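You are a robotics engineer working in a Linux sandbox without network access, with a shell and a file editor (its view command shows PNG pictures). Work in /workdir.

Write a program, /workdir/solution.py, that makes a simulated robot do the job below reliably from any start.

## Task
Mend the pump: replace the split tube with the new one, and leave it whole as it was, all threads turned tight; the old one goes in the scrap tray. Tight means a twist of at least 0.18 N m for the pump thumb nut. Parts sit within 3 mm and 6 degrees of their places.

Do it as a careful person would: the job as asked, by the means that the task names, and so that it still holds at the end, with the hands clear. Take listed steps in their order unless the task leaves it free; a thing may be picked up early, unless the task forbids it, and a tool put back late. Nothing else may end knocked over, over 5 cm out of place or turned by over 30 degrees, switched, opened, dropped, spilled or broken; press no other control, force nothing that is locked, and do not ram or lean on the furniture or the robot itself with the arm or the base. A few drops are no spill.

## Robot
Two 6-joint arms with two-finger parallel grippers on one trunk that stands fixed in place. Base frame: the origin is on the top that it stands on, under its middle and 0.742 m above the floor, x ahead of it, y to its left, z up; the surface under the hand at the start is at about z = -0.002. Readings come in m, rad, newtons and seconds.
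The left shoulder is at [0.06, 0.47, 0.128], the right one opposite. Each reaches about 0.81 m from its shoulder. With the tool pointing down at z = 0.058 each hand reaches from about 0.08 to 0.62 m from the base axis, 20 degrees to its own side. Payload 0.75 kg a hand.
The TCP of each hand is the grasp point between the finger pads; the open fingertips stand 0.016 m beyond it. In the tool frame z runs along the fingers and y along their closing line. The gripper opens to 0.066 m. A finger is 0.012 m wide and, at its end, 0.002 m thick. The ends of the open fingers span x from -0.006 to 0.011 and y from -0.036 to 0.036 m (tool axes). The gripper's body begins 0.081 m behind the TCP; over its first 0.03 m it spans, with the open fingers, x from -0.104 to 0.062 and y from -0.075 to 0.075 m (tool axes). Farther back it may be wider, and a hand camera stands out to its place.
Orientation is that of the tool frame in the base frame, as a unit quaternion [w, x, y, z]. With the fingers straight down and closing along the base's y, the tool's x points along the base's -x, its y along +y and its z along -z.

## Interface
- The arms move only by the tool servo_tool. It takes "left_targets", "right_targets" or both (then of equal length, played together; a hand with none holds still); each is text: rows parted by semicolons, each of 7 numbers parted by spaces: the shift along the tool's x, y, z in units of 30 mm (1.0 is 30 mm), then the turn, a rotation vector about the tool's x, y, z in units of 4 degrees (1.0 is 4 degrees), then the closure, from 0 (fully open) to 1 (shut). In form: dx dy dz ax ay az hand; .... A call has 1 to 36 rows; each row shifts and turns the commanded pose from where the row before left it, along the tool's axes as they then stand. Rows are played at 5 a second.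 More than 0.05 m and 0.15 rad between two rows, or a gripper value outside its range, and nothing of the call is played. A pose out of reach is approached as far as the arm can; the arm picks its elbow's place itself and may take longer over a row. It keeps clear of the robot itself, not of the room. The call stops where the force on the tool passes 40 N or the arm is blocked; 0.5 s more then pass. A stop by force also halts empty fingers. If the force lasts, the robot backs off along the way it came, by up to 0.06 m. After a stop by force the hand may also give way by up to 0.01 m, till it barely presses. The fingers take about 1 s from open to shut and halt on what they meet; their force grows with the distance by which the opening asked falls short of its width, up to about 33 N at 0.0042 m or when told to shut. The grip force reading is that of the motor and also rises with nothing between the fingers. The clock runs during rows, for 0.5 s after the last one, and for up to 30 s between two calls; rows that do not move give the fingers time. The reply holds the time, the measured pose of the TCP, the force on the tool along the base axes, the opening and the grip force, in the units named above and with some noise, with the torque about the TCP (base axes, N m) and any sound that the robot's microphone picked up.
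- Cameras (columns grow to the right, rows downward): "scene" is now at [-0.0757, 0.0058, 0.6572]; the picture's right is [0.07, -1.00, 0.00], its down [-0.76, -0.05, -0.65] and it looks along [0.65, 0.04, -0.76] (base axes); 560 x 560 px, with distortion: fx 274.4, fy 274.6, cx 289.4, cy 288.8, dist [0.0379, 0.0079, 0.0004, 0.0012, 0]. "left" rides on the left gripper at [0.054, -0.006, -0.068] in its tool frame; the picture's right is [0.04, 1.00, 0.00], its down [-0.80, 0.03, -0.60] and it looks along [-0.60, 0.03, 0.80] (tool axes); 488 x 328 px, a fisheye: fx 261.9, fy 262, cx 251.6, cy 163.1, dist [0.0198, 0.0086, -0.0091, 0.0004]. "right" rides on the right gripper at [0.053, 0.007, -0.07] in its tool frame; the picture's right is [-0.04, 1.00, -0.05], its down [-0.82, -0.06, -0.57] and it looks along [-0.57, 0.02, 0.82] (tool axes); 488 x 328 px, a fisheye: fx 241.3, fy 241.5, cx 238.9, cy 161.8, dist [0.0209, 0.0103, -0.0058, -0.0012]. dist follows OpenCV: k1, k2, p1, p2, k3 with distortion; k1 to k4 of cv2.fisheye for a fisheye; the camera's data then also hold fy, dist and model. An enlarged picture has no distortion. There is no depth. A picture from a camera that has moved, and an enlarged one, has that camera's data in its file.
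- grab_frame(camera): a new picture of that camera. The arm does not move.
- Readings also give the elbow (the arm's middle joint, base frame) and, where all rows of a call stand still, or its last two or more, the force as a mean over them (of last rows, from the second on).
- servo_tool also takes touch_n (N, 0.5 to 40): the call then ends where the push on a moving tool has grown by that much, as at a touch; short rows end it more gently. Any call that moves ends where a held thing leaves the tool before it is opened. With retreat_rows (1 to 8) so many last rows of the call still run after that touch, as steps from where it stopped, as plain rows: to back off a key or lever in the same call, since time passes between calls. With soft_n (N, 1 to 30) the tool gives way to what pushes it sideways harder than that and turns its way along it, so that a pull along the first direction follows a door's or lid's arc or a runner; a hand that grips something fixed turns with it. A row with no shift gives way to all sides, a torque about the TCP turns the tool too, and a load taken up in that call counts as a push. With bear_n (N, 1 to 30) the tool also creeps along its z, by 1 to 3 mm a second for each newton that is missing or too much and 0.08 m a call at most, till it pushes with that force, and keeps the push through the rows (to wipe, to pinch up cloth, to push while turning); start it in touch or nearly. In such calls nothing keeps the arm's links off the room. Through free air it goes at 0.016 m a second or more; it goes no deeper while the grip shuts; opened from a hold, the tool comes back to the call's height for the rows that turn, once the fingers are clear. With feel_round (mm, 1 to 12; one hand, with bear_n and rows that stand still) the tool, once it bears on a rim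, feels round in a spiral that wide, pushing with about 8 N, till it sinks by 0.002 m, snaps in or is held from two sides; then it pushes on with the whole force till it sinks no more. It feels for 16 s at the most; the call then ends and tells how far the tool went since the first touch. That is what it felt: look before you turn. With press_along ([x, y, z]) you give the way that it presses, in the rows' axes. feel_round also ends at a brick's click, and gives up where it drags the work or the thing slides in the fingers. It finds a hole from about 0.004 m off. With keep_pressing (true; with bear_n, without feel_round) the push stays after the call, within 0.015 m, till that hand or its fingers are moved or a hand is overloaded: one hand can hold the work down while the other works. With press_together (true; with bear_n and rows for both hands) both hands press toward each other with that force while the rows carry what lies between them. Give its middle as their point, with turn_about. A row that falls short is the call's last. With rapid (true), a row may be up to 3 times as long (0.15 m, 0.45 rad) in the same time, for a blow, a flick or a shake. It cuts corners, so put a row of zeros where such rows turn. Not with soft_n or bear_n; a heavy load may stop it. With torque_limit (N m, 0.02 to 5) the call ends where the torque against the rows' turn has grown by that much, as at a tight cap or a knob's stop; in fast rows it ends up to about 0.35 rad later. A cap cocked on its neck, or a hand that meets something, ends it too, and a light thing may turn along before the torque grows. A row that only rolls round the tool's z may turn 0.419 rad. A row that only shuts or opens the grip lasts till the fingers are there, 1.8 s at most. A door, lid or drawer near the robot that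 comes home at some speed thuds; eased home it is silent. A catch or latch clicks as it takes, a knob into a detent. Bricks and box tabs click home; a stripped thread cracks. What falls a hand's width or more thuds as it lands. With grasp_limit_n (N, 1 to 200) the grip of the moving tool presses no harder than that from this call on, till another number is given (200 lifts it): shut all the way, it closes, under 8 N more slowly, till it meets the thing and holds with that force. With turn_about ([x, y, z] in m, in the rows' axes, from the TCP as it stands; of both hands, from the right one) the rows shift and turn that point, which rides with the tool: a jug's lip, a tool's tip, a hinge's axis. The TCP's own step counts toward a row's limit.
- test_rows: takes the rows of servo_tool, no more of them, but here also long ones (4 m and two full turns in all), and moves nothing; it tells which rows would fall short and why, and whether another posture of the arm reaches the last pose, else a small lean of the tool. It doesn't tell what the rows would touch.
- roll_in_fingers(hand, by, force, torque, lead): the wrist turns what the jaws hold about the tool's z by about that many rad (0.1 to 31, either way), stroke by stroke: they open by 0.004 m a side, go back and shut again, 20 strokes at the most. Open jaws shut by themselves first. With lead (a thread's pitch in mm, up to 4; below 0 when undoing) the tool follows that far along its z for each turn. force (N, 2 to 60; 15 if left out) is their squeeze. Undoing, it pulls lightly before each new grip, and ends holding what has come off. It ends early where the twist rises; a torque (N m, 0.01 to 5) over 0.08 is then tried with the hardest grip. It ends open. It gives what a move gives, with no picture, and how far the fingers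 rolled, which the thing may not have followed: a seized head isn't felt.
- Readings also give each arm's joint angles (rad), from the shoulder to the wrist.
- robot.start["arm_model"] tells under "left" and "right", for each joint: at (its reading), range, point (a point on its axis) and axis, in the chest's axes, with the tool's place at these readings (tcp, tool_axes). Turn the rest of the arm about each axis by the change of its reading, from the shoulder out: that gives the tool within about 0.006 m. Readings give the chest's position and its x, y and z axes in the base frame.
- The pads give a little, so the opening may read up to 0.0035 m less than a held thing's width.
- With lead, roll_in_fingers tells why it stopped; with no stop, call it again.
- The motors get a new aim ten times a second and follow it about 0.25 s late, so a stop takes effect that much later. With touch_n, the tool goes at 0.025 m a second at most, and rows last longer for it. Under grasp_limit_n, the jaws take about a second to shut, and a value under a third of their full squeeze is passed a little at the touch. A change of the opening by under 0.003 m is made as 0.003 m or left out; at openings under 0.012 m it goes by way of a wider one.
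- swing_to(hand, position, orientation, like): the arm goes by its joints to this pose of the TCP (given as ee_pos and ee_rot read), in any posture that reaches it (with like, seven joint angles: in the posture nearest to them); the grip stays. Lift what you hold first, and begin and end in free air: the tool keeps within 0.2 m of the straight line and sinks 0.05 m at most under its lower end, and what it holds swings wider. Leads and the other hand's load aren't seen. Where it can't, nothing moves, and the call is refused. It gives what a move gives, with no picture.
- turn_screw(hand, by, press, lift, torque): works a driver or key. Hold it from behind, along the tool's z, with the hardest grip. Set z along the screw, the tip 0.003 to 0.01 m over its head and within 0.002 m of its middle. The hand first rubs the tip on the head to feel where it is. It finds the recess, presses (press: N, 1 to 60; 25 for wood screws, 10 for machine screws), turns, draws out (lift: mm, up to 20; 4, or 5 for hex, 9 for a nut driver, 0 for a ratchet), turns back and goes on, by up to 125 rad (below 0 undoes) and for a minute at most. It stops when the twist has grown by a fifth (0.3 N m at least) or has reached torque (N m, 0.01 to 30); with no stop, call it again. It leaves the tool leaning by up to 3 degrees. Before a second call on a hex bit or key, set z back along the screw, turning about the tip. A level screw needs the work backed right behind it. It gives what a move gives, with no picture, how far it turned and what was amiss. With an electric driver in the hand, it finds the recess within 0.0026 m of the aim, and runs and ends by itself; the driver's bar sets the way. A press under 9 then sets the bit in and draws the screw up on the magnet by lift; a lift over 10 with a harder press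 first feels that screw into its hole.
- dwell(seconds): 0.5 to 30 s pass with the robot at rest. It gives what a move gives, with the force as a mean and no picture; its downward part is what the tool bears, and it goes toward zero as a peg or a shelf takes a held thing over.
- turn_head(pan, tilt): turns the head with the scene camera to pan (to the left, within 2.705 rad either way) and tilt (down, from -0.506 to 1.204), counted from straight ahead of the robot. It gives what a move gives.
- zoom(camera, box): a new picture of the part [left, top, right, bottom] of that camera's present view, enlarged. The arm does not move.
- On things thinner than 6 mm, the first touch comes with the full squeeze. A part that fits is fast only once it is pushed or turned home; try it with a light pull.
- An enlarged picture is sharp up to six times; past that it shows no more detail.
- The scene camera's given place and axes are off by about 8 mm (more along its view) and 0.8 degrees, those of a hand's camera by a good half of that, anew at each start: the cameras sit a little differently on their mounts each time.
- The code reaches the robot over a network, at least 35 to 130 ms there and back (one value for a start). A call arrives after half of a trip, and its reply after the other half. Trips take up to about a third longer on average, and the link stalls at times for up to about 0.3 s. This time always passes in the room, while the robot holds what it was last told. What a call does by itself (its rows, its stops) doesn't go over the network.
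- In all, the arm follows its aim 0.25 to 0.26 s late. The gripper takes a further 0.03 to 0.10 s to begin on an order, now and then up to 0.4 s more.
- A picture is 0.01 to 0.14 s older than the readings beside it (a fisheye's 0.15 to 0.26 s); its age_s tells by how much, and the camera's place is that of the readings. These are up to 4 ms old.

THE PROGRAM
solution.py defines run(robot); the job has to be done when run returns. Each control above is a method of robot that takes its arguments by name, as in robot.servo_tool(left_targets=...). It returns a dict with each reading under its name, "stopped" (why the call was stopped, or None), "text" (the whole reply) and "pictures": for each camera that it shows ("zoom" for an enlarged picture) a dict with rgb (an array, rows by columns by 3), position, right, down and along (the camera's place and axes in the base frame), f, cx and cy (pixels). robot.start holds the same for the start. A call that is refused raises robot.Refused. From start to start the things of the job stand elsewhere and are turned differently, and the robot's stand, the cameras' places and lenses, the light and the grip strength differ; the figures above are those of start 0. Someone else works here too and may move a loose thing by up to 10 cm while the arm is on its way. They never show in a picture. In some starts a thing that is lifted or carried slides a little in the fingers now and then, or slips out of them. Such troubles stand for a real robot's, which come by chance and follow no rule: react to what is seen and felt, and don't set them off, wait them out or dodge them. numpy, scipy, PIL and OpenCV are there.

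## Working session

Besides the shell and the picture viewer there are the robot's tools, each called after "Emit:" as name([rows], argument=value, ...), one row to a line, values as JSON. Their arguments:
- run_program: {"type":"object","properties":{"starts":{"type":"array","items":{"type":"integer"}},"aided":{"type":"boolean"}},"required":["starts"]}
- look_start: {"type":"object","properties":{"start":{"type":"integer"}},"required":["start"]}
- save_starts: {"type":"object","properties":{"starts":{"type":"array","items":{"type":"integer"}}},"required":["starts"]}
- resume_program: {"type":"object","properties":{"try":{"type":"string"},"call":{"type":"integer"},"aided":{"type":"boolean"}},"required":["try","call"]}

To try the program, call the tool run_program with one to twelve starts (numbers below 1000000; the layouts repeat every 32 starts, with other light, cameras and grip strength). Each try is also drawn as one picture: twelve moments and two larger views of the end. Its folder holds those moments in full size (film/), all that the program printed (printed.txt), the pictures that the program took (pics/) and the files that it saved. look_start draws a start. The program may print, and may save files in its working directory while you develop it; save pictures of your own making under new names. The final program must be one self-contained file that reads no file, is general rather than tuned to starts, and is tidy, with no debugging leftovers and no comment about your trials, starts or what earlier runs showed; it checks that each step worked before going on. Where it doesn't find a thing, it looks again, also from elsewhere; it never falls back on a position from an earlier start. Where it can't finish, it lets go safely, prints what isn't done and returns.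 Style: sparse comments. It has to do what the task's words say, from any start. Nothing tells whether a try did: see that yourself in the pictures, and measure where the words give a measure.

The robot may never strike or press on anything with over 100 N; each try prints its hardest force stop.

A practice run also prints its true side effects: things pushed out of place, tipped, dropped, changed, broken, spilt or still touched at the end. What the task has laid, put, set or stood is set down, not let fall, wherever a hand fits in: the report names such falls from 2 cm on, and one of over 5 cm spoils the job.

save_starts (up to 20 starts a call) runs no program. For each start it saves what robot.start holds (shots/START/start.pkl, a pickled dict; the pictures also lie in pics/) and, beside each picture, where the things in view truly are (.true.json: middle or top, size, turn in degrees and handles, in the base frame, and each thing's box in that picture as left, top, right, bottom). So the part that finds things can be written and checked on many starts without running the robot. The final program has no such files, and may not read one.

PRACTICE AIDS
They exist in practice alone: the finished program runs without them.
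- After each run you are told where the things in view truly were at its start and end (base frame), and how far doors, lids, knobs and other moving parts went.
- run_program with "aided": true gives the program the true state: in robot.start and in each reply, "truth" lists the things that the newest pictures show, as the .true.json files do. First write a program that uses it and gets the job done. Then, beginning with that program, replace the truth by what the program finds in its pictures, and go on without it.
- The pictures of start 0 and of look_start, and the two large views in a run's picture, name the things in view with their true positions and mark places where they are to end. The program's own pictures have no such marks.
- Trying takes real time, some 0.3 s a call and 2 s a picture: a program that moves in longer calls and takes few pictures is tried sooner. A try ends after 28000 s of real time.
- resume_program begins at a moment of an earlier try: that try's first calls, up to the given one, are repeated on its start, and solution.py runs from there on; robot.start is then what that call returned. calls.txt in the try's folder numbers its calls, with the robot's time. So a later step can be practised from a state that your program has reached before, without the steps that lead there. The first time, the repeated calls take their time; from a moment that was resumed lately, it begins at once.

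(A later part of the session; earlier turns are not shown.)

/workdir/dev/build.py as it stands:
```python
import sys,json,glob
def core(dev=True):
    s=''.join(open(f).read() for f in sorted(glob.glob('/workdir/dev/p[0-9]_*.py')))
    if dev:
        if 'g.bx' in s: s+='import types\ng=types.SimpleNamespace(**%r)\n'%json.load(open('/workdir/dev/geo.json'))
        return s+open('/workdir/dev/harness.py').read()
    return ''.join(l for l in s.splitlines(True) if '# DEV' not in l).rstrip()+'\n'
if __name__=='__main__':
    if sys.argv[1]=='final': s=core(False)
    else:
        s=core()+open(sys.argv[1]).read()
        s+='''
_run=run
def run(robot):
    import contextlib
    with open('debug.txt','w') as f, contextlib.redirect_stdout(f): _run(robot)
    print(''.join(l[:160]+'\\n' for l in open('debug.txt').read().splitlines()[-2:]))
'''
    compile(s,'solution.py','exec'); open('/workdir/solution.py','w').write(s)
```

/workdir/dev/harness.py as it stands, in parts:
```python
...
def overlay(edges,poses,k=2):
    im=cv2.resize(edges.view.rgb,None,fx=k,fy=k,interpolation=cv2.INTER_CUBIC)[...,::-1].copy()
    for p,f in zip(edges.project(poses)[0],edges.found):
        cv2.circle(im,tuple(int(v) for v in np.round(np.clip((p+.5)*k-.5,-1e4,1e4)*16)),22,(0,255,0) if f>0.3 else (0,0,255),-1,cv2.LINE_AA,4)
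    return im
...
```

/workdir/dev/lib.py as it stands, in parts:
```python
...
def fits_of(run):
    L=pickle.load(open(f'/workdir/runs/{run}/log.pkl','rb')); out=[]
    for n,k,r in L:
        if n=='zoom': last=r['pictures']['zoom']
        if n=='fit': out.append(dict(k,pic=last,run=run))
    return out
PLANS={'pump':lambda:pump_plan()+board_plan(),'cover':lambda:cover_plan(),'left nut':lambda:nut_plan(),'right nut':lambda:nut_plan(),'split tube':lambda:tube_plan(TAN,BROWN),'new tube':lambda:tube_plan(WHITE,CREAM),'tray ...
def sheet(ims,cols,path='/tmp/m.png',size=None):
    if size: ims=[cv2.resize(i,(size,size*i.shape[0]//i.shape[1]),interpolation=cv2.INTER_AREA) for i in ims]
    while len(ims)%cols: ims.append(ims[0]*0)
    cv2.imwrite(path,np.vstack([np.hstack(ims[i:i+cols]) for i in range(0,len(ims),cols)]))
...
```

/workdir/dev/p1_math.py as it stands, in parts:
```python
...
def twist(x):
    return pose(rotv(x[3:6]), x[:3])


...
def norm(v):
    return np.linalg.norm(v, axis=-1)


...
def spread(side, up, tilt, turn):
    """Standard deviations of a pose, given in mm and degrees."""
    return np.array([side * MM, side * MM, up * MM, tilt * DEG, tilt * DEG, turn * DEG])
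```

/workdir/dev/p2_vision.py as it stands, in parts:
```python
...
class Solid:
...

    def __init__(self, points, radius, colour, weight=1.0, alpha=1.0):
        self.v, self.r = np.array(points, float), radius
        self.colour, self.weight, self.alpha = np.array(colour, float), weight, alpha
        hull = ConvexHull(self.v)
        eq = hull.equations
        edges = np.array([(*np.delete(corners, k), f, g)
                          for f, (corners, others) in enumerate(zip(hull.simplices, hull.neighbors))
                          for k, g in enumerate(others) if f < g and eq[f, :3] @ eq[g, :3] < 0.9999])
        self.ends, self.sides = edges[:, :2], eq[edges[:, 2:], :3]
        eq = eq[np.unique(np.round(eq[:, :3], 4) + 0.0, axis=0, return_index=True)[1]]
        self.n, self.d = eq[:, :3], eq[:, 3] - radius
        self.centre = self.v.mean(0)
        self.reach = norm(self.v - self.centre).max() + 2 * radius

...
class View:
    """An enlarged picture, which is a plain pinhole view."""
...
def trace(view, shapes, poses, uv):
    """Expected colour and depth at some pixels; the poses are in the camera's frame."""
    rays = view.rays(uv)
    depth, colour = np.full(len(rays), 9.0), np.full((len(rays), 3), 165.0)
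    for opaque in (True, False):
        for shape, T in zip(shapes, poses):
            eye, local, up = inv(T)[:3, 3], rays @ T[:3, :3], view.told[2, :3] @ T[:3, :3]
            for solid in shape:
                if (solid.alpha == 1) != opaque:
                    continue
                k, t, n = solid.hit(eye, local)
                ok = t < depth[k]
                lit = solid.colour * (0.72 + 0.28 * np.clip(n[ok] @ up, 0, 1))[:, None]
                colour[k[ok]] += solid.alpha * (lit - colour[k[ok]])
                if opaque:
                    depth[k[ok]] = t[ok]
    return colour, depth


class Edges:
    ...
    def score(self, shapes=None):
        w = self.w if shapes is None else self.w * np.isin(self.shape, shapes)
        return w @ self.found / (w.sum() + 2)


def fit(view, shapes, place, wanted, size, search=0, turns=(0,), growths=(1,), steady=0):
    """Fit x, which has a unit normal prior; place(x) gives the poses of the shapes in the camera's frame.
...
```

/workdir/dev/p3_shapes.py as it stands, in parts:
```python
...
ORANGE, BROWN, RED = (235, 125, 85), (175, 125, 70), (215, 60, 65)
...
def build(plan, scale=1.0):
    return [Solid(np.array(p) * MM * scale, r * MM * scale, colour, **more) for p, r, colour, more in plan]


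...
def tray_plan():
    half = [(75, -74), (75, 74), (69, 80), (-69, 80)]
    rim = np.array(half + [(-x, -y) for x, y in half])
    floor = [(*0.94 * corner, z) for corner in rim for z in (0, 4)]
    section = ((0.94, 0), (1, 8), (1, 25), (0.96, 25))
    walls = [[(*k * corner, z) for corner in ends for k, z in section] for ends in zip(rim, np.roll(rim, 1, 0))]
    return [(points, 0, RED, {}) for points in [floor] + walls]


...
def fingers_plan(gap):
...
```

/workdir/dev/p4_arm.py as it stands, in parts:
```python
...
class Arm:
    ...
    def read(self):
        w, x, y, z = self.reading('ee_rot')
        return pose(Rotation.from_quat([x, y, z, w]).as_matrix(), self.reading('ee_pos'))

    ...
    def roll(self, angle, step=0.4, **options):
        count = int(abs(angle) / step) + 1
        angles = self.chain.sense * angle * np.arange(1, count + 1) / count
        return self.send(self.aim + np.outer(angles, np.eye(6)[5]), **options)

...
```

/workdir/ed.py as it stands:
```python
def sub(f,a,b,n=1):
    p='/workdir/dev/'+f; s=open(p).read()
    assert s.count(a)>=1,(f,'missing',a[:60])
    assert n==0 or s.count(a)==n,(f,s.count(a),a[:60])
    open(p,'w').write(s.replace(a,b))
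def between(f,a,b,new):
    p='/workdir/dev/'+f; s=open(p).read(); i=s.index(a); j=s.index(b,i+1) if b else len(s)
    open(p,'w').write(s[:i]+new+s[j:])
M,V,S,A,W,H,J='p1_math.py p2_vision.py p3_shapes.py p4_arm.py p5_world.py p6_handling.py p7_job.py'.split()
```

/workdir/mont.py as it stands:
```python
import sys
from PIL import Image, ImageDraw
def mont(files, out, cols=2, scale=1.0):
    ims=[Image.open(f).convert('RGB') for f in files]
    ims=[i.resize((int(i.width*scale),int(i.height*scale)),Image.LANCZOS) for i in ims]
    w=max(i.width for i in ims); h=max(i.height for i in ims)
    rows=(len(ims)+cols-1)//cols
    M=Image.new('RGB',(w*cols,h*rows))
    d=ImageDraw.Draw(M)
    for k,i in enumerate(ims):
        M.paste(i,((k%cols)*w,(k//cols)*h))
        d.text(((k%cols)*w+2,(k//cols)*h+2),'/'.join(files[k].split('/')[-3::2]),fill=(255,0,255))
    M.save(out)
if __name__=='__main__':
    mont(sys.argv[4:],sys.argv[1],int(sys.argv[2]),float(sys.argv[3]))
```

```bash
cd /workdir && cat > mv.py <<'P'
import pickle,numpy as np,sys
# jumps of things that no hand is near
for run in sys.argv[1:]:
    L=[x for x in pickle.load(open(f'/workdir/runs/{run}/log.pkl','rb')) if x[0]!='fit']; last={}; out=[]
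    for i,(n,k,r) in enumerate(L):
        if 'left_ee_pos' not in r: continue
        hands=np.array([r['left_ee_pos'],r['right_ee_pos']]); cur={}
        for t in r.get('truth',[]):
            if 'centre' in t: cur.setdefault(t['name'],[]).append(t)
        pm=np.zeros(3)
        if 'detergent pump board' in cur and 'detergent pump board' in last: pm=np.array(cur['detergent pump board'][0]['centre'])-last['detergent pump board'][0][0]['centre']
        for name,ts in cur.items():
            if name in last and len(ts)==len(last[name][0]) and np.abs(pm).max()<0.003:
                for a,b in zip(last[name][0],ts):
                    d=np.array(b['centre'])-a['centre']
                    near=np.linalg.norm(hands-b['centre'],axis=1).min()<0.07 and np.linalg.norm(last[name][1]-a['centre'],axis=1).min()<0.07
                    if np.linalg.norm(d)>0.006 and not near: out.append(f"{i} {name} {np.round(d*1e3).astype(int).tolist()} dyaw {b['yaw']-a['yaw']:.0f} tilt {b['tilt']}")
            if name!='pump thumb nut' or len(ts)==2: last[name]=(ts,hands)
    print(run,out)
P
python3 mv.py 019_start{0,1,3,4,8,13} 018_start0 017_start{0,3,4,13}; W=200 ./d 019_start0 | grep -B4 "tray is not" ; W=200 ./d 019_start8 | grep -B5 "cover is not";  W=200 ./d 019_start3 | grep -B12 "left nut is not"
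```

```text
019_start0 []
019_start1 []
019_start3 []
019_start4 []
019_start8 ['289 pump cover [-18, 49, 0] dyaw 0 tilt 0']
019_start13 []
018_start0 ['166 pump thumb nut [57, -3, 0] dyaw 0 tilt 0']
017_start0 []
017_start3 []
017_start4 []
017_start13 []
[250 423s] fit 89 right 0.69 cam [0.1 -0.3 0.5 0 0.1 -0.1] pump 0.65 [-0.1 0 0 0 0 0.1] split tube 0.72 [-0.1 0.6 -0.1 0.1 0 0]
[252 428s] fit 90 right 0.74 cam [0 0 0 0 0 0] split tube 0.74 [0.1 0 -0.5 0.2 0.3 -0.1]
[253 428s] fit 91 right 0.15 cam [0.1 -0.2 1.5 -0.2 0 0] scrap tray 0.15 [-0.7 2.2 0 0 0 -0.1]
[253 428s] fit 92 right 0.41 cam [0 0 13.1 0 0 0] scrap tray 0.41 [-11.7 14.2 -0.5 0.3 -0.2 -0.1]
Setback: the scrap tray is not where it was.
[288 440s] CHECKPOINT s5
[288 440s] STEP put_in cover
[288 440s] plan cover right cost 0.701 grasp 45 to [244.9 -15 85.9]
[290 443s] fit 116 right 0.42 cam [0.5 -0.1 0.2 0.1 0 0] cover 0.42 [-2.8 -5.6 0 0 0 -0.1]
[290 443s] fit 117 right 0.41 cam [0 0 0.2 0 0 0] cover 0.41 [-9.9 -6.1 0 0 -0.2 -0.1]
Setback: the cover is not where it was.
[362 549s] fit 143 left 0.68 cam [0.1 0.1 0.1 -0.2 0.1 0] pump 0.33 [0 0 0 0 0 0] left nut 0.79 [0 0 0 0 0 -0.5] cover 0.92 new tube 0.83 
[362 549s] inserted left nut [1.7 0.1 12.9 -0.6 0.7 -120.4]
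[365 557s] lower -0.008 lag 1.104 xy [306.5 11.4] F [0.9, -0.6, 1.8]
[366 558s] lower 1.279 lag 2.824 xy [306.9 11.1] F [2.8, -4.1, 4.7]
[367 558s] lower 2.397 lag 3.428 xy [307 11.2] F [2.2, -2.7, 3.5]
[368 559s] lower 1.080 lag 5.348 xy [307.4 11.1] F [0.2, 1.2, 5.6]
[369 560s] lower 0.412 lag 7.936 xy [307.3 11.4] F [2.5, -3.3, 10.4]
[370 560s] fit 144 left 0.64 cam [-0.3 0.4 0.1 -0.1 0.1 0] pump 0.29 [0.1 0.1 0 0 0 -0.1] left nut 0.79 [0.1 0 0.1 0.1 0.4 0.5] cover 0.96 new tube 0.64 
[370 560s] fit 145 left 0.64 cam [-0.3 0.3 0.1 -0.1 0.2 0] pump 0.29 [0.1 0.1 0 0 0 -0.1] left nut 0.80 [0.1 0 0.1 0.1 0.4 0.6] cover 0.96 new tube 0.63 
[370 560s] fit 146 left 0.57 cam [0 0 0.2 0 0 0] pump 0.26 [0.5 0.5 0 0 0 -0.2] cover 0.91 new tube 0.64 
[370 560s] fit 147 left 0.64 cam [0.1 0 0.1 -0.1 0.1 0] pump 0.29 [0 0 0 0 0 0] left nut 0.79 [0.1 0 0.1 0.1 0.4 0.5] cover 0.96 new tube 0.64 
[370 560s] fit 148 left 0.64 cam [0.1 0 0.1 -0.1 0.1 0] pump 0.28 [0 0 0 0 0 0] left nut 0.80 [0.2 0 0.1 0.1 0.4 0.6] cover 0.96 new tube 0.62 
Setback: the left nut is not where it was.
```

```bash
cd /workdir && python3 mont.py /tmp/m.png 2 0.55 runs/019_start0/fits/091.jpg runs/019_start0/fits/092.jpg runs/019_start8/fits/116.jpg runs/019_start3/fits/144.jpg; ./d 019_start0 'ERR scrap|fit .*scrap tray'
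```

```text
[31 44s] fit 14 scene 0.51 cam [0 0 8.3 0 0 0] scrap tray 0.51 [-6.4 -8.5 0 0 0 4.3]
[32 44s] fit 15 scene 0.52 cam [0 0 53.5 0 0 0] scrap tray 0.52 [32.1 -27.9 0 0 0 4.3]
[32 44s] ERR scrap tray [29.7 -12.1 6.3] yaw -91
[253 428s] fit 91 right 0.15 cam [0.1 -0.2 1.5 -0.2 0 0] scrap tray 0.15 [-0.7 2.2 0 0 0 -0.1]
[253 428s] fit 92 right 0.41 cam [0 0 13.1 0 0 0] scrap tray 0.41 [-11.7 14.2 -0.5 0.3 -0.2 -0.1]
[277 451s] fit 100 scene 0.13 cam [0 -0.2 0.1 -0.1 -0.1 -0.1] scrap tray 0.13 [-0.1 1.1 0 0 0 0.4]
[277 451s] fit 101 scene 0.32 cam [0 0 -11.8 0 0 0] scrap tray 0.32 [-39.2 16 0 0 0 0]
[279 451s] fit 102 scene 0.52 cam [0 0 8.1 0 0 0] scrap tray 0.52 [-6.7 -8.6 0 0 0 4.3]
[280 451s] fit 103 scene 0.38 cam [0 0 1 0 0 0] scrap tray 0.38 [19.4 0.3 0 0 0 4.3]
[282 451s] ERR scrap tray [6.9 2.4 6.3] yaw -1
[296 476s] fit 109 right 0.54 cam [0.3 0 1 -0.2 0.2 0] scrap tray 0.54 [-0.3 3 0 -0.1 0 0.2]
[296 476s] fit 110 right 0.54 cam [0 0 3.9 0 0 0] scrap tray 0.54 [0.4 3.5 -0.2 -0.2 -0.2 0.2]
[502 777s] fit 177 scene 0.56 cam [0.6 -0.2 0.3 -0.4 0 0] scrap tray 0.56 [1.8 4.2 0 0 0 0.3]
[502 777s] fit 178 scene 0.54 cam [0 0 8.1 0 0 0] scrap tray 0.54 [3.1 -0.8 0 0 0 0]
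[502 777s] ERR scrap tray [2.1 0.1 6.1] yaw -0
[518 805s] fit 191 scene 0.40 cam [0.5 0.1 0.1 0.2 -0.1 0.2] scrap tray 0.40 [-0.2 3.3 0 0 0 0]
[518 805s] fit 192 scene 0.54 cam [0 0 8.2 0 0 0] scrap tray 0.54 [7.7 -0.2 0 0 0 -0.1]
[518 805s] ERR scrap tray [6.7 1.7 6.2] yaw -0
[607 941s] fit 223 scene 0.05 cam [0.2 0.1 0.2 0 -0.3 0.1] scrap tray 0.05 [-0.6 1.8 0 0 0 -0.7]
[607 941s] fit 224 scene 0.53 cam [0 0 9.1 0 0 0] scrap tray 0.53 [28.2 28.9 0 0 0 -1.4]
[607 941s] ERR scrap tray [7.6 2.5 6.1] yaw -1
```

View /tmp/m.png

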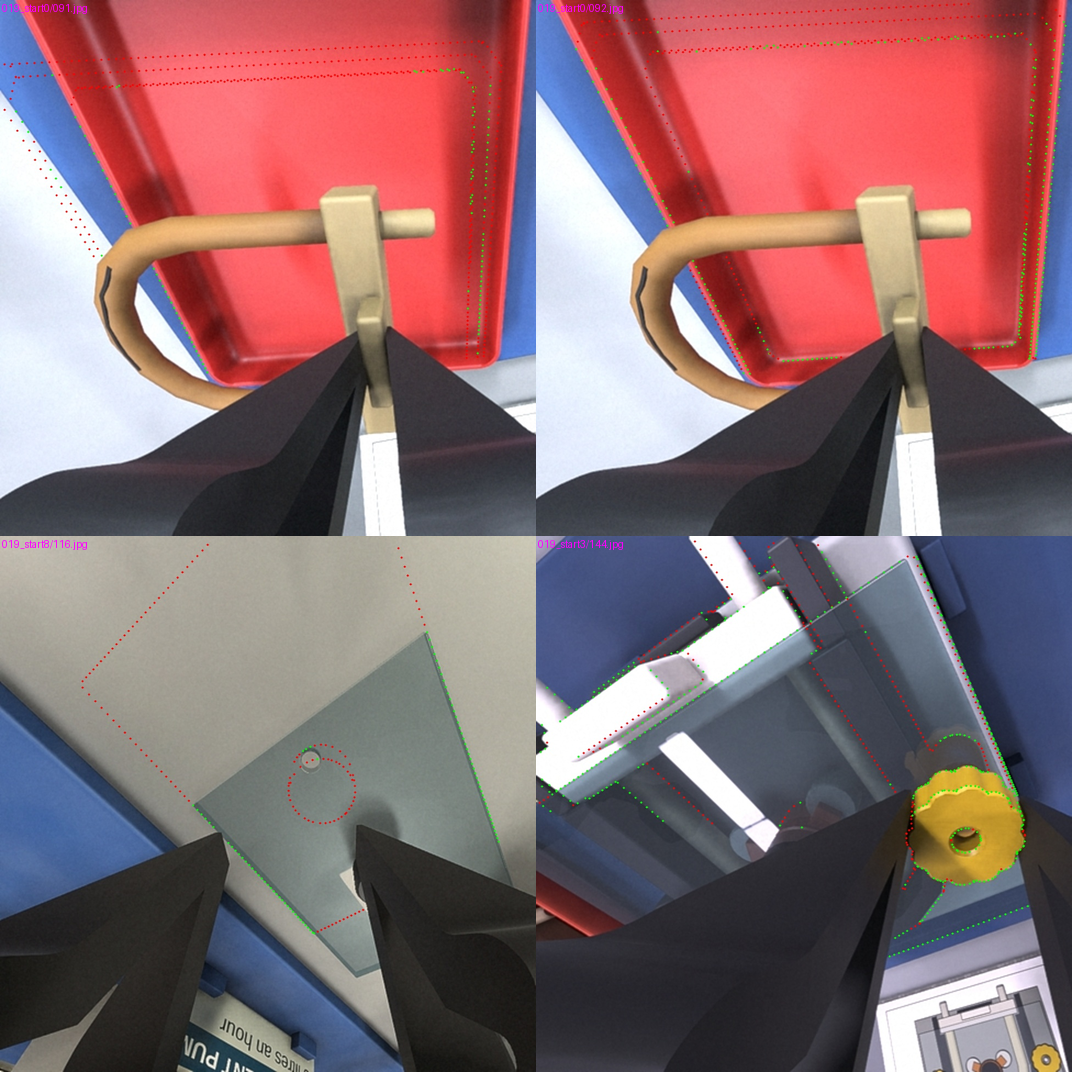

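```bash
cd /workdir && W=170 ./d 019_start8 | awk '/grip missed the right/{f=1} f' | head -24; python3 - <<'P'
import pickle,numpy as np,glob,collections
S=collections.defaultdict(list)
for f in sorted(glob.glob('/workdir/runs/01[789]_start*/log.pkl')):
    L=pickle.load(open(f,'rb')); grp=[]
    for x in L+[('end',)]:
        if x[0]=='fit': grp.append(x[1]); continue
        if grp:
            g0=grp[0]; names=list(g0['scores']); atp=names[0]=='pump' and len(names)>1
            key=names[1] if atp else names[0]
            s=max(g['scores'].get(key,0) for g in grp); h=g0['holders'][g0['names'].index(key)]
            S[(key.replace('left ','').replace('right ',''),'head' if g0['eye']=='scene' else 'hand','arm' if h in('left','right') else h,atp)].append(s)
        grp=[]
for k in sorted(S,key=str): v=np.sort(S[k]); print(k,len(v),np.round(v[:7],2),'med %.2f'%np.median(v))
P
```

```text
Setback: the grip missed the right nut.
[563 854s] CHECKPOINT trouble563
[566 863s] fit 226 scene 0.72 cam [0 0 0.3 0 0 0] pump 0.77 [-31.6 -20.9 0 0 0 1.5] cover 0.77 left nut 0.88 right nut 0.74 new tube 0.43 
[568 866s] fit 227 right 0.76 cam [-0.1 0.5 0.9 -0.2 0 0] pump 0.63 [0.2 0 0 0 0 0] right nut 0.94 [0.3 0.1 0.5 0 0 -6.1] cover 0.96 left nut 0.00 new tube 0.71 
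[568 866s] fit 228 right 0.75 cam [-0.1 0.5 0.8 -0.2 0 0] pump 0.62 [0.2 0 0 0 0 0] right nut 0.95 [0.3 0.1 0.5 0 0 -6.1] cover 0.95 left nut 0.00 new tube 0.71 
[570 868s] fit 229 scene 0.01 cam [0 -0.1 0.1 -0.1 0 -0.1] split tube 0.01 [-0.2 -0.6 0 0 0 1.5]
[570 868s] fit 230 scene 0.07 cam [0 0 12.9 0 0 0] split tube 0.07 [15.5 -15.9 0 0 0 -8.9]
[571 868s] fit 231 scene 0.02 cam [-0.3 0 -0.2 0.1 0.3 -0.1] scrap tray 0.02 [-0.4 -1.9 0 0 0 -0.9]
[571 868s] fit 232 scene 0.60 cam [0 0 8.4 0 0 0] scrap tray 0.60 [27.8 23.1 0 0 0 -0.9]
[572 868s] search split tube [322.2 -271.1 17.9] [(0.22, -80), (0.21, -170), (0.19, 180), (0.19, -140), (0.19, 170), (0.19, 0)]
[573 868s] fit 233 scene 0.09 cam [0 0 -5.2 0 0 0] split tube 0.09 [-1 26.4 0 0 0 4.4]
[574 868s] fit 234 scene 0.15 cam [0 0 5.9 0 0 0] split tube 0.15 [15.1 -35.3 0 0 0 -2.3]
[575 868s] fit 235 scene 0.05 cam [0 0 5.1 0 0 0] split tube 0.05 [27.9 -15.9 0 0 0 -0.9]
[576 868s] search split tube [390 -280 13.9] [(0.2, -80), (0.18, -140), (0.16, 100), (0.16, -170), (0.16, -90), (0.16, 90)]
[577 868s] fit 236 scene 0.04 cam [0 0 1.1 0 0 0] split tube 0.04 [-0.8 -3 0 0 0 3.1]
[578 868s] fit 237 scene 0.04 cam [0 0 -1.6 0 0 0] split tube 0.04 [15.6 13.5 0 0 0 -4.8]
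[579 868s] fit 238 scene 0.06 cam [0 0 10.4 0 0 0] split tube 0.06 [-1.9 20.9 0 0 0 -12.4]
[580 868s] search split tube [250 -280 17.9] [(0.21, 10), (0.19, 0), (0.19, 90), (0.18, -170), (0.18, 60), (0.18, -80)]
[581 868s] fit 239 scene 0.07 cam [0 0 1.6 0 0 0] split tube 0.07 [-18.2 -1.4 0 0 0 -1.3]
[582 868s] fit 240 scene 0.10 cam [0 0 -4.4 0 0 0] split tube 0.10 [17 -26.7 0 0 0 7.2]
[583 868s] fit 241 scene 0.06 cam [0 0 1.1 0 0 0] split tube 0.06 [-0.3 -2.9 0 0 0 7.8]
[584 868s] search split tube [390 -140 13.9] [(0.2, -80), (0.19, -70), (0.18, -170), (0.17, 100), (0.17, 0), (0.17, 90)]
[585 868s] fit 242 scene 0.04 cam [0 0 1.2 0 0 0] split tube 0.04 [-2.4 -4.1 0 0 0 3.8]
[586 868s] fit 243 scene 0.12 cam [0 0 -3.9 0 0 0] split tube 0.12 [-10.8 3.3 0 0 0 -3.3]
('cover', 'hand', 'arm', False) 14 [0.79 0.85 0.91 0.91 0.92 0.93 0.93] med 0.93
('cover', 'hand', 'arm', True) 44 [0.47 0.74 0.74 0.77 0.78 0.78 0.79] med 0.84
('cover', 'hand', 'pump', True) 21 [0.54 0.59 0.65 0.68 0.71 0.74 0.76] med 0.85
('cover', 'hand', None, False) 22 [0.42 0.85 0.87 0.89 0.89 0.96 0.96] med 0.98
('cover', 'head', 'pump', True) 41 [0.15 0.44 0.46 0.48 0.5  0.54 0.55] med 0.79
('cover', 'head', None, False) 2 [0.71 0.99] med 0.85
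('new tube', 'hand', 'arm', False) 7 [0.67 0.78 0.8  0.81 0.81 0.84 0.85] med 0.81
('new tube', 'hand', 'arm', True) 54 [0.58 0.58 0.6  0.61 0.61 0.63 0.64] med 0.70
('new tube', 'hand', 'pump', True) 7 [0.66 0.67 0.68 0.69 0.69 0.7  0.78] med 0.69
('new tube', 'hand', None, False) 14 [0.91 0.91 0.92 0.92 0.93 0.93 0.93] med 0.93
('new tube', 'head', 'pump', True) 1 [0.6] med 0.60
('new tube', 'head', None, False) 12 [0.81 0.82 0.83 0.83 0.88 0.88 0.88] med 0.88
('nut', 'hand', 'arm', False) 24 [0.71 0.73 0.73 0.75 0.75 0.75 0.77] med 0.79
('nut', 'hand', 'arm', True) 90 [0.61 0.64 0.65 0.66 0.67 0.68 0.7 ] med 0.79
('nut', 'hand', 'pump', False) 80 [0.   0.   0.   0.66 0.71 0.72 0.73] med 0.85
('nut', 'hand', 'pump', True) 353 [0.5  0.59 0.61 0.62 0.63 0.63 0.63] med 0.78
('nut', 'hand', None, False) 33 [0.   0.87 0.93 0.94 0.94 0.94 0.94] med 0.95
('nut', 'head', 'pump', False) 10 [0.83 0.84 0.85 0.86 0.87 0.88 0.92] med 0.88
('nut', 'head', None, False) 25 [0.82 0.84 0.86 0.86 0.87 0.87 0.87] med 0.90
('pump', 'head', None, False) 1 [0.77] med 0.77
('scrap tray', 'hand', None, False) 8 [0.41 0.5  0.54 0.55 0.56 0.61 0.61] med 0.56
('scrap tray', 'head', None, False) 46 [0.32 0.32 0.34 0.35 0.36 0.38 0.39] med 0.56
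('split tube', 'hand', 'arm', False) 11 [0.34 0.74 0.75 0.76 0.79 0.84 0.85] med 0.84
('split tube', 'hand', 'arm', True) 9 [0.61 0.64 0.68 0.68 0.69 0.71 0.72] med 0.69
('split tube', 'hand', 'pump', True) 16 [0.77 0.77 0.78 0.79 0.8  0.81 0.81] med 0.82
('split tube', 'hand', None, False) 32 [0.02 0.03 0.05 0.06 0.06 0.08 0.09] med 0.16
('split tube', 'head', None, False) 91 [0.03 0.04 0.04 0.04 0.04 0.04 0.04] med 0.11
```

```bash
cd /workdir && cat dev/lib.py | head -30; grep -n "split tube 0.34" runs/01[789]*/debug.txt | cut -c1-200 | head -3; python3 - <<'P'
import json,glob
for f in sorted(glob.glob('/workdir/shots/*/pics/000_scene.true.json'),key=lambda f:int(f.split('/')[3])):
    T=json.load(open(f)); T=T if isinstance(T,list) else T.get('things',T)
    p=[t for t in T if t['name']=='detergent pump'][0]
    print(f.split('/')[3],[t.get('size') for t in T if t['name']=='scrap tray' and 'centre' in t],[round(t['yaw']-p['yaw']) for t in T if t['name']=='pump thumb nut'],end='; ')
P
```

```text
import sys; sys.path.insert(0,'/workdir/dev')
import build as _b
exec(_b.core())
import json,glob
def fits_of(run):
    L=pickle.load(open(f'/workdir/runs/{run}/log.pkl','rb')); out=[]
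    for n,k,r in L:
        if n=='zoom': last=r['pictures']['zoom']
        if n=='fit': out.append(dict(k,pic=last,run=run))
    return out
PLANS={'pump':lambda:pump_plan()+board_plan(),'cover':lambda:cover_plan(),'left nut':lambda:nut_plan(),'right nut':lambda:nut_plan(),'split tube':lambda:tube_plan(TAN,BROWN),'new tube':lambda:tube_plan(WHITE,CREAM),'tray':lambda:tray_plan()}
def sheet(ims,cols,path='/tmp/m.png',size=None):
    if size: ims=[cv2.resize(i,(size,size*i.shape[0]//i.shape[1]),interpolation=cv2.INTER_AREA) for i in ims]
    while len(ims)%cols: ims.append(ims[0]*0)
    cv2.imwrite(path,np.vstack([np.hstack(ims[i:i+cols]) for i in range(0,len(ims),cols)]))
def shot_truth(s):
    f=glob.glob(f'/workdir/shots/{s}/pics/*scene.true.json'); T=json.load(open(f[0])); T=T if isinstance(T,list) else T.get('things',T)
    d={}
    for t in T:
        if 'centre' in t: d.setdefault(t['name'],t)
    return d
runs/017_start0/debug.txt:89:[97 168s] fit 27 left 0.73 cam [ 0.3 -0.3  0.5 -0.6  0.1  0.1] pump 0.94 [-0.1 -0.1  0.   0.   0.  -0.1] left nut 0.84 [ 0.1  0.1  0.1 -0.2  0.1  0. ] cover 0.91  right nu
runs/017_start0/debug.txt:189:[232 389s] fit 54 right 0.34 cam [0. 0. 0. 0. 0. 0.] split tube 0.34 [ 0.3 -0.1 -0.2  0.1 -0.   0.2]
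runs/017_start3/debug.txt:140:[166 265s] fit 42 right 0.64 cam [ 1.5  0.9  1.  -0.2  0.1 -1.5] pump 0.64 [ 0.2 -0.4  0.   0.   0.   2.2] right nut 0.68 [ 0.2 -0.2  0.8  0.   0.   7.3] cover 0.84  spli
0 [[0.15, 0.16, 0.025]] [0, 80]; 1 [[0.15, 0.16, 0.025]] [0, 91]; 2 [[0.15, 0.16, 0.025]] [0, 188]; 3 [[0.15, 0.16, 0.025]] [0, 0]; 4 [[0.15, 0.16, 0.025]] [0, 0]; 5 [[0.15, 0.16, 0.025]] [124, 143]; 6 [[0.15, 0.16, 0.025]] [0, 0]; 7 [[0.15, 0.16, 0.025]] [6, 0]; 8 [[0.15, 0.16, 0.025]] [154, 216]; 9 [[0.15, 0.16, 0.025]] [75, 0]; 10 [[0.15, 0.16, 0.025]] [0, 0]; 11 [[0.15, 0.16, 0.025]] [0, 250]; 12 [[0.15, 0.16, 0.025]] [262, 0]; 13 [[0.15, 0.16, 0.025]] [0, 0]; 14 [[0.15, 0.16, 0.025]] [230, 0]; 15 [[0.15, 0.16, 0.025]] [151, 0]; 
```

```bash
cd /workdir && cat > /tmp/e.py <<'P'
from ed import *
sub(V,'weight=1.0, alpha=1.0):','weight=1.0, alpha=1.0, shade=0.28):')
sub(V,'self.colour, self.weight, self.alpha = np.array(colour, float), weight, alpha','self.colour, self.weight, self.alpha, self.shade = np.array(colour, float), weight, alpha, shade')
sub(V,'(0.72 + 0.28 * np.clip(n[ok] @ up, 0, 1))[:, None]','(1 - solid.shade * np.minimum(1 - n[ok] @ up, 1))[:, None]')
sub(S,'(points, 0, RED, {})','(points, 0, RED, dict(shade=0))')
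P
PYTHONPATH=. python3 /tmp/e.py; cat > /tmp/t.py <<'P'
exec(open('/workdir/dev/lib.py').read())
PLANS['scrap tray']=PLANS['tray']
def tp(a,b,c,h,k0,z1):
    half=[(a,-b+c),(a,b-c),(a-c,b),(c-a,b)]
    rim=np.array(half+[(-x,-y) for x,y in half])
    floor=[(*k0*corner,z) for corner in rim for z in (0,4)]
    section=((k0,0),(1,z1),(1,h),(0.96,h))
    walls=[[(*k*corner,z) for corner in ends for k,z in section] for ends in zip(rim,np.roll(rim,1,0))]
    return [(p,0,RED,dict(shade=0)) for p in [floor]+walls]
F=[]
for s in (0,1,3,4,8,13):
    fs=[f for f in fits_of(f'019_start{s}') if f['scores'].get('scrap tray',0)>0.5]
    F+=[[f for f in fs if (f['eye']=='scene')==e][-1] for e in (True,False) if [f for f in fs if (f['eye']=='scene')==e]]
for par in ((75,80,6,25,0.94,8),(74.3,79.3,5,24.5,0.94,8),(74.3,79.3,5,24,0.94,20),(74.5,79.5,5,24,0.92,24-.1),(79.3,74.3,5,24.5,0.94,8)):
    out=[];ims=[]
    for f in F:
        i=f['names'].index('scrap tray')
        shapes=[build(tp(*par)) if n=='scrap tray' else build(PLANS[n](),f['scale']) for n in f['names']]+[build(fingers_plan(x)) for x in f['gaps']]
        sg=spread(5,8 if f['eye']=='scene' else 2,0,3)
        def place(x):
            P=list(f['poses']); P[i]=P[i]@twist(x*sg); return P
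        x,e=fit(View(f['pic']),shapes,place,[i],6,search=30); out.append('%.2f/%.0f'%(e.score(),x[2]*sg[2]*1e3)); ims.append(overlay(e,place(x)))
    print(par,*out)
    if par[5]==8 and par[0]==74.3: sheet(ims[:6],3,size=520)
P
python3 /tmp/t.py
```

```text
(75, 80, 6, 25, 0.94, 8) 0.61/1 0.97/-0 0.67/-4 0.96/-0 0.42/-5 0.90/-1 0.82/1 0.94/-0 0.73/4 0.97/-0 0.51/-5 0.97/-0
(74.3, 79.3, 5, 24.5, 0.94, 8) 0.66/6 0.95/2 0.67/2 0.91/2 0.58/9 0.87/1 0.78/8 0.91/2 0.71/10 0.97/2 0.64/2 0.93/2
(74.3, 79.3, 5, 24, 0.94, 20) 0.75/17 0.94/2 0.85/11 0.90/2 0.74/11 0.90/1 0.82/14 0.91/2 0.78/17 0.97/2 0.82/13 0.92/2
(74.5, 79.5, 5, 24, 0.92, 23.9) 0.66/18 0.94/2 0.68/11 0.92/2 0.73/15 0.88/1 0.87/18 0.88/2 0.82/21 0.97/2 0.85/16 0.92/2
(79.3, 74.3, 5, 24.5, 0.94, 8) 0.31/-7 0.84/-8 0.29/-6 0.74/-1 0.43/14 0.74/0 0.24/-5 0.72/0 0.25/-4 0.79/-8 0.28/-4 0.73/-0
```

View /tmp/m.png

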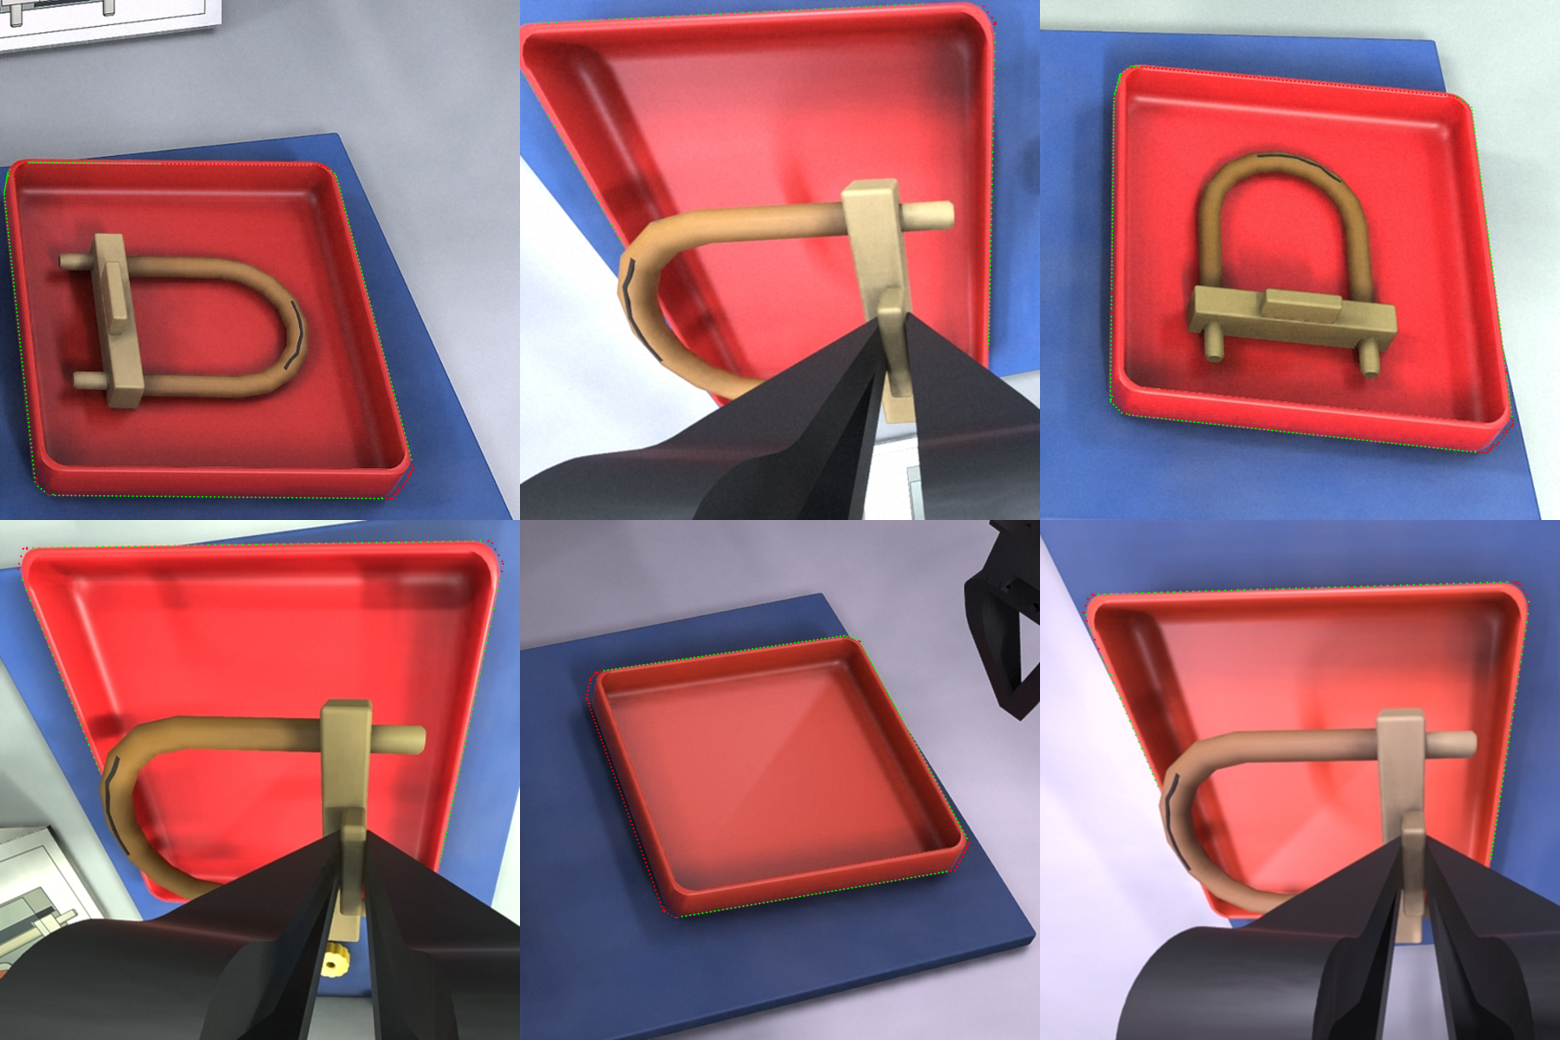

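```bash
cd /workdir && sed -i 's/^for par in .*/for par in ((75,80,6,25,0.94,24.9),(75,80,6,25,0.95,24.9),(75,80,6,25,0.96,24.9),(75,80,7,24.5,0.95,24.4),(75,80,7,24,0.955,23.9),(80,75,7,24.5,0.95,24.4)):/' /tmp/t.py && python3 /tmp/t.py
```

```text
(75, 80, 6, 25, 0.94, 24.9) 0.77/13 0.96/-0 0.82/3 0.94/-0 0.63/2 0.92/-1 0.81/7 0.94/-0 0.69/9 0.97/-0 0.86/5 0.97/-0
(75, 80, 6, 25, 0.95, 24.9) 0.81/7 0.97/-0 0.87/1 0.93/-0 0.64/-1 0.92/-1 0.82/4 0.93/-0 0.70/7 0.97/-0 0.88/2 0.96/-0
(75, 80, 6, 25, 0.96, 24.9) 0.87/4 0.97/-0 0.84/-2 0.96/-0 0.59/-3 0.93/-1 0.83/1 0.93/-0 0.72/4 0.97/-0 0.89/-0 0.96/-0
(75, 80, 7, 24.5, 0.95, 24.4) 0.80/8 0.96/0 0.87/2 0.95/0 0.65/1 0.94/-0 0.83/5 0.94/0 0.70/8 0.97/0 0.88/3 0.96/0
(75, 80, 7, 24, 0.955, 23.9) 0.80/8 0.97/1 0.87/2 0.95/1 0.65/1 0.92/0 0.84/5 0.94/1 0.71/8 0.97/1 0.90/3 0.96/1Traceback (most recent call last):
  File "/tmp/t.py", line 22, in <module>
    x,e=fit(View(f['pic']),shapes,place,[i],6,search=30); out.append('%.2f/%.0f'%(e.score(),x[2]*sg[2]*1e3)); ims.append(overlay(e,place(x)))
        ~~~^^^^^^^^^^^^^^^^^^^^^^^^^^^^^^^^^^^^^^^^^^^^^
  File "<string>", line 299, in fit
  File "<string>", line 218, in __init__
Trouble: nothing of it is in view
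```

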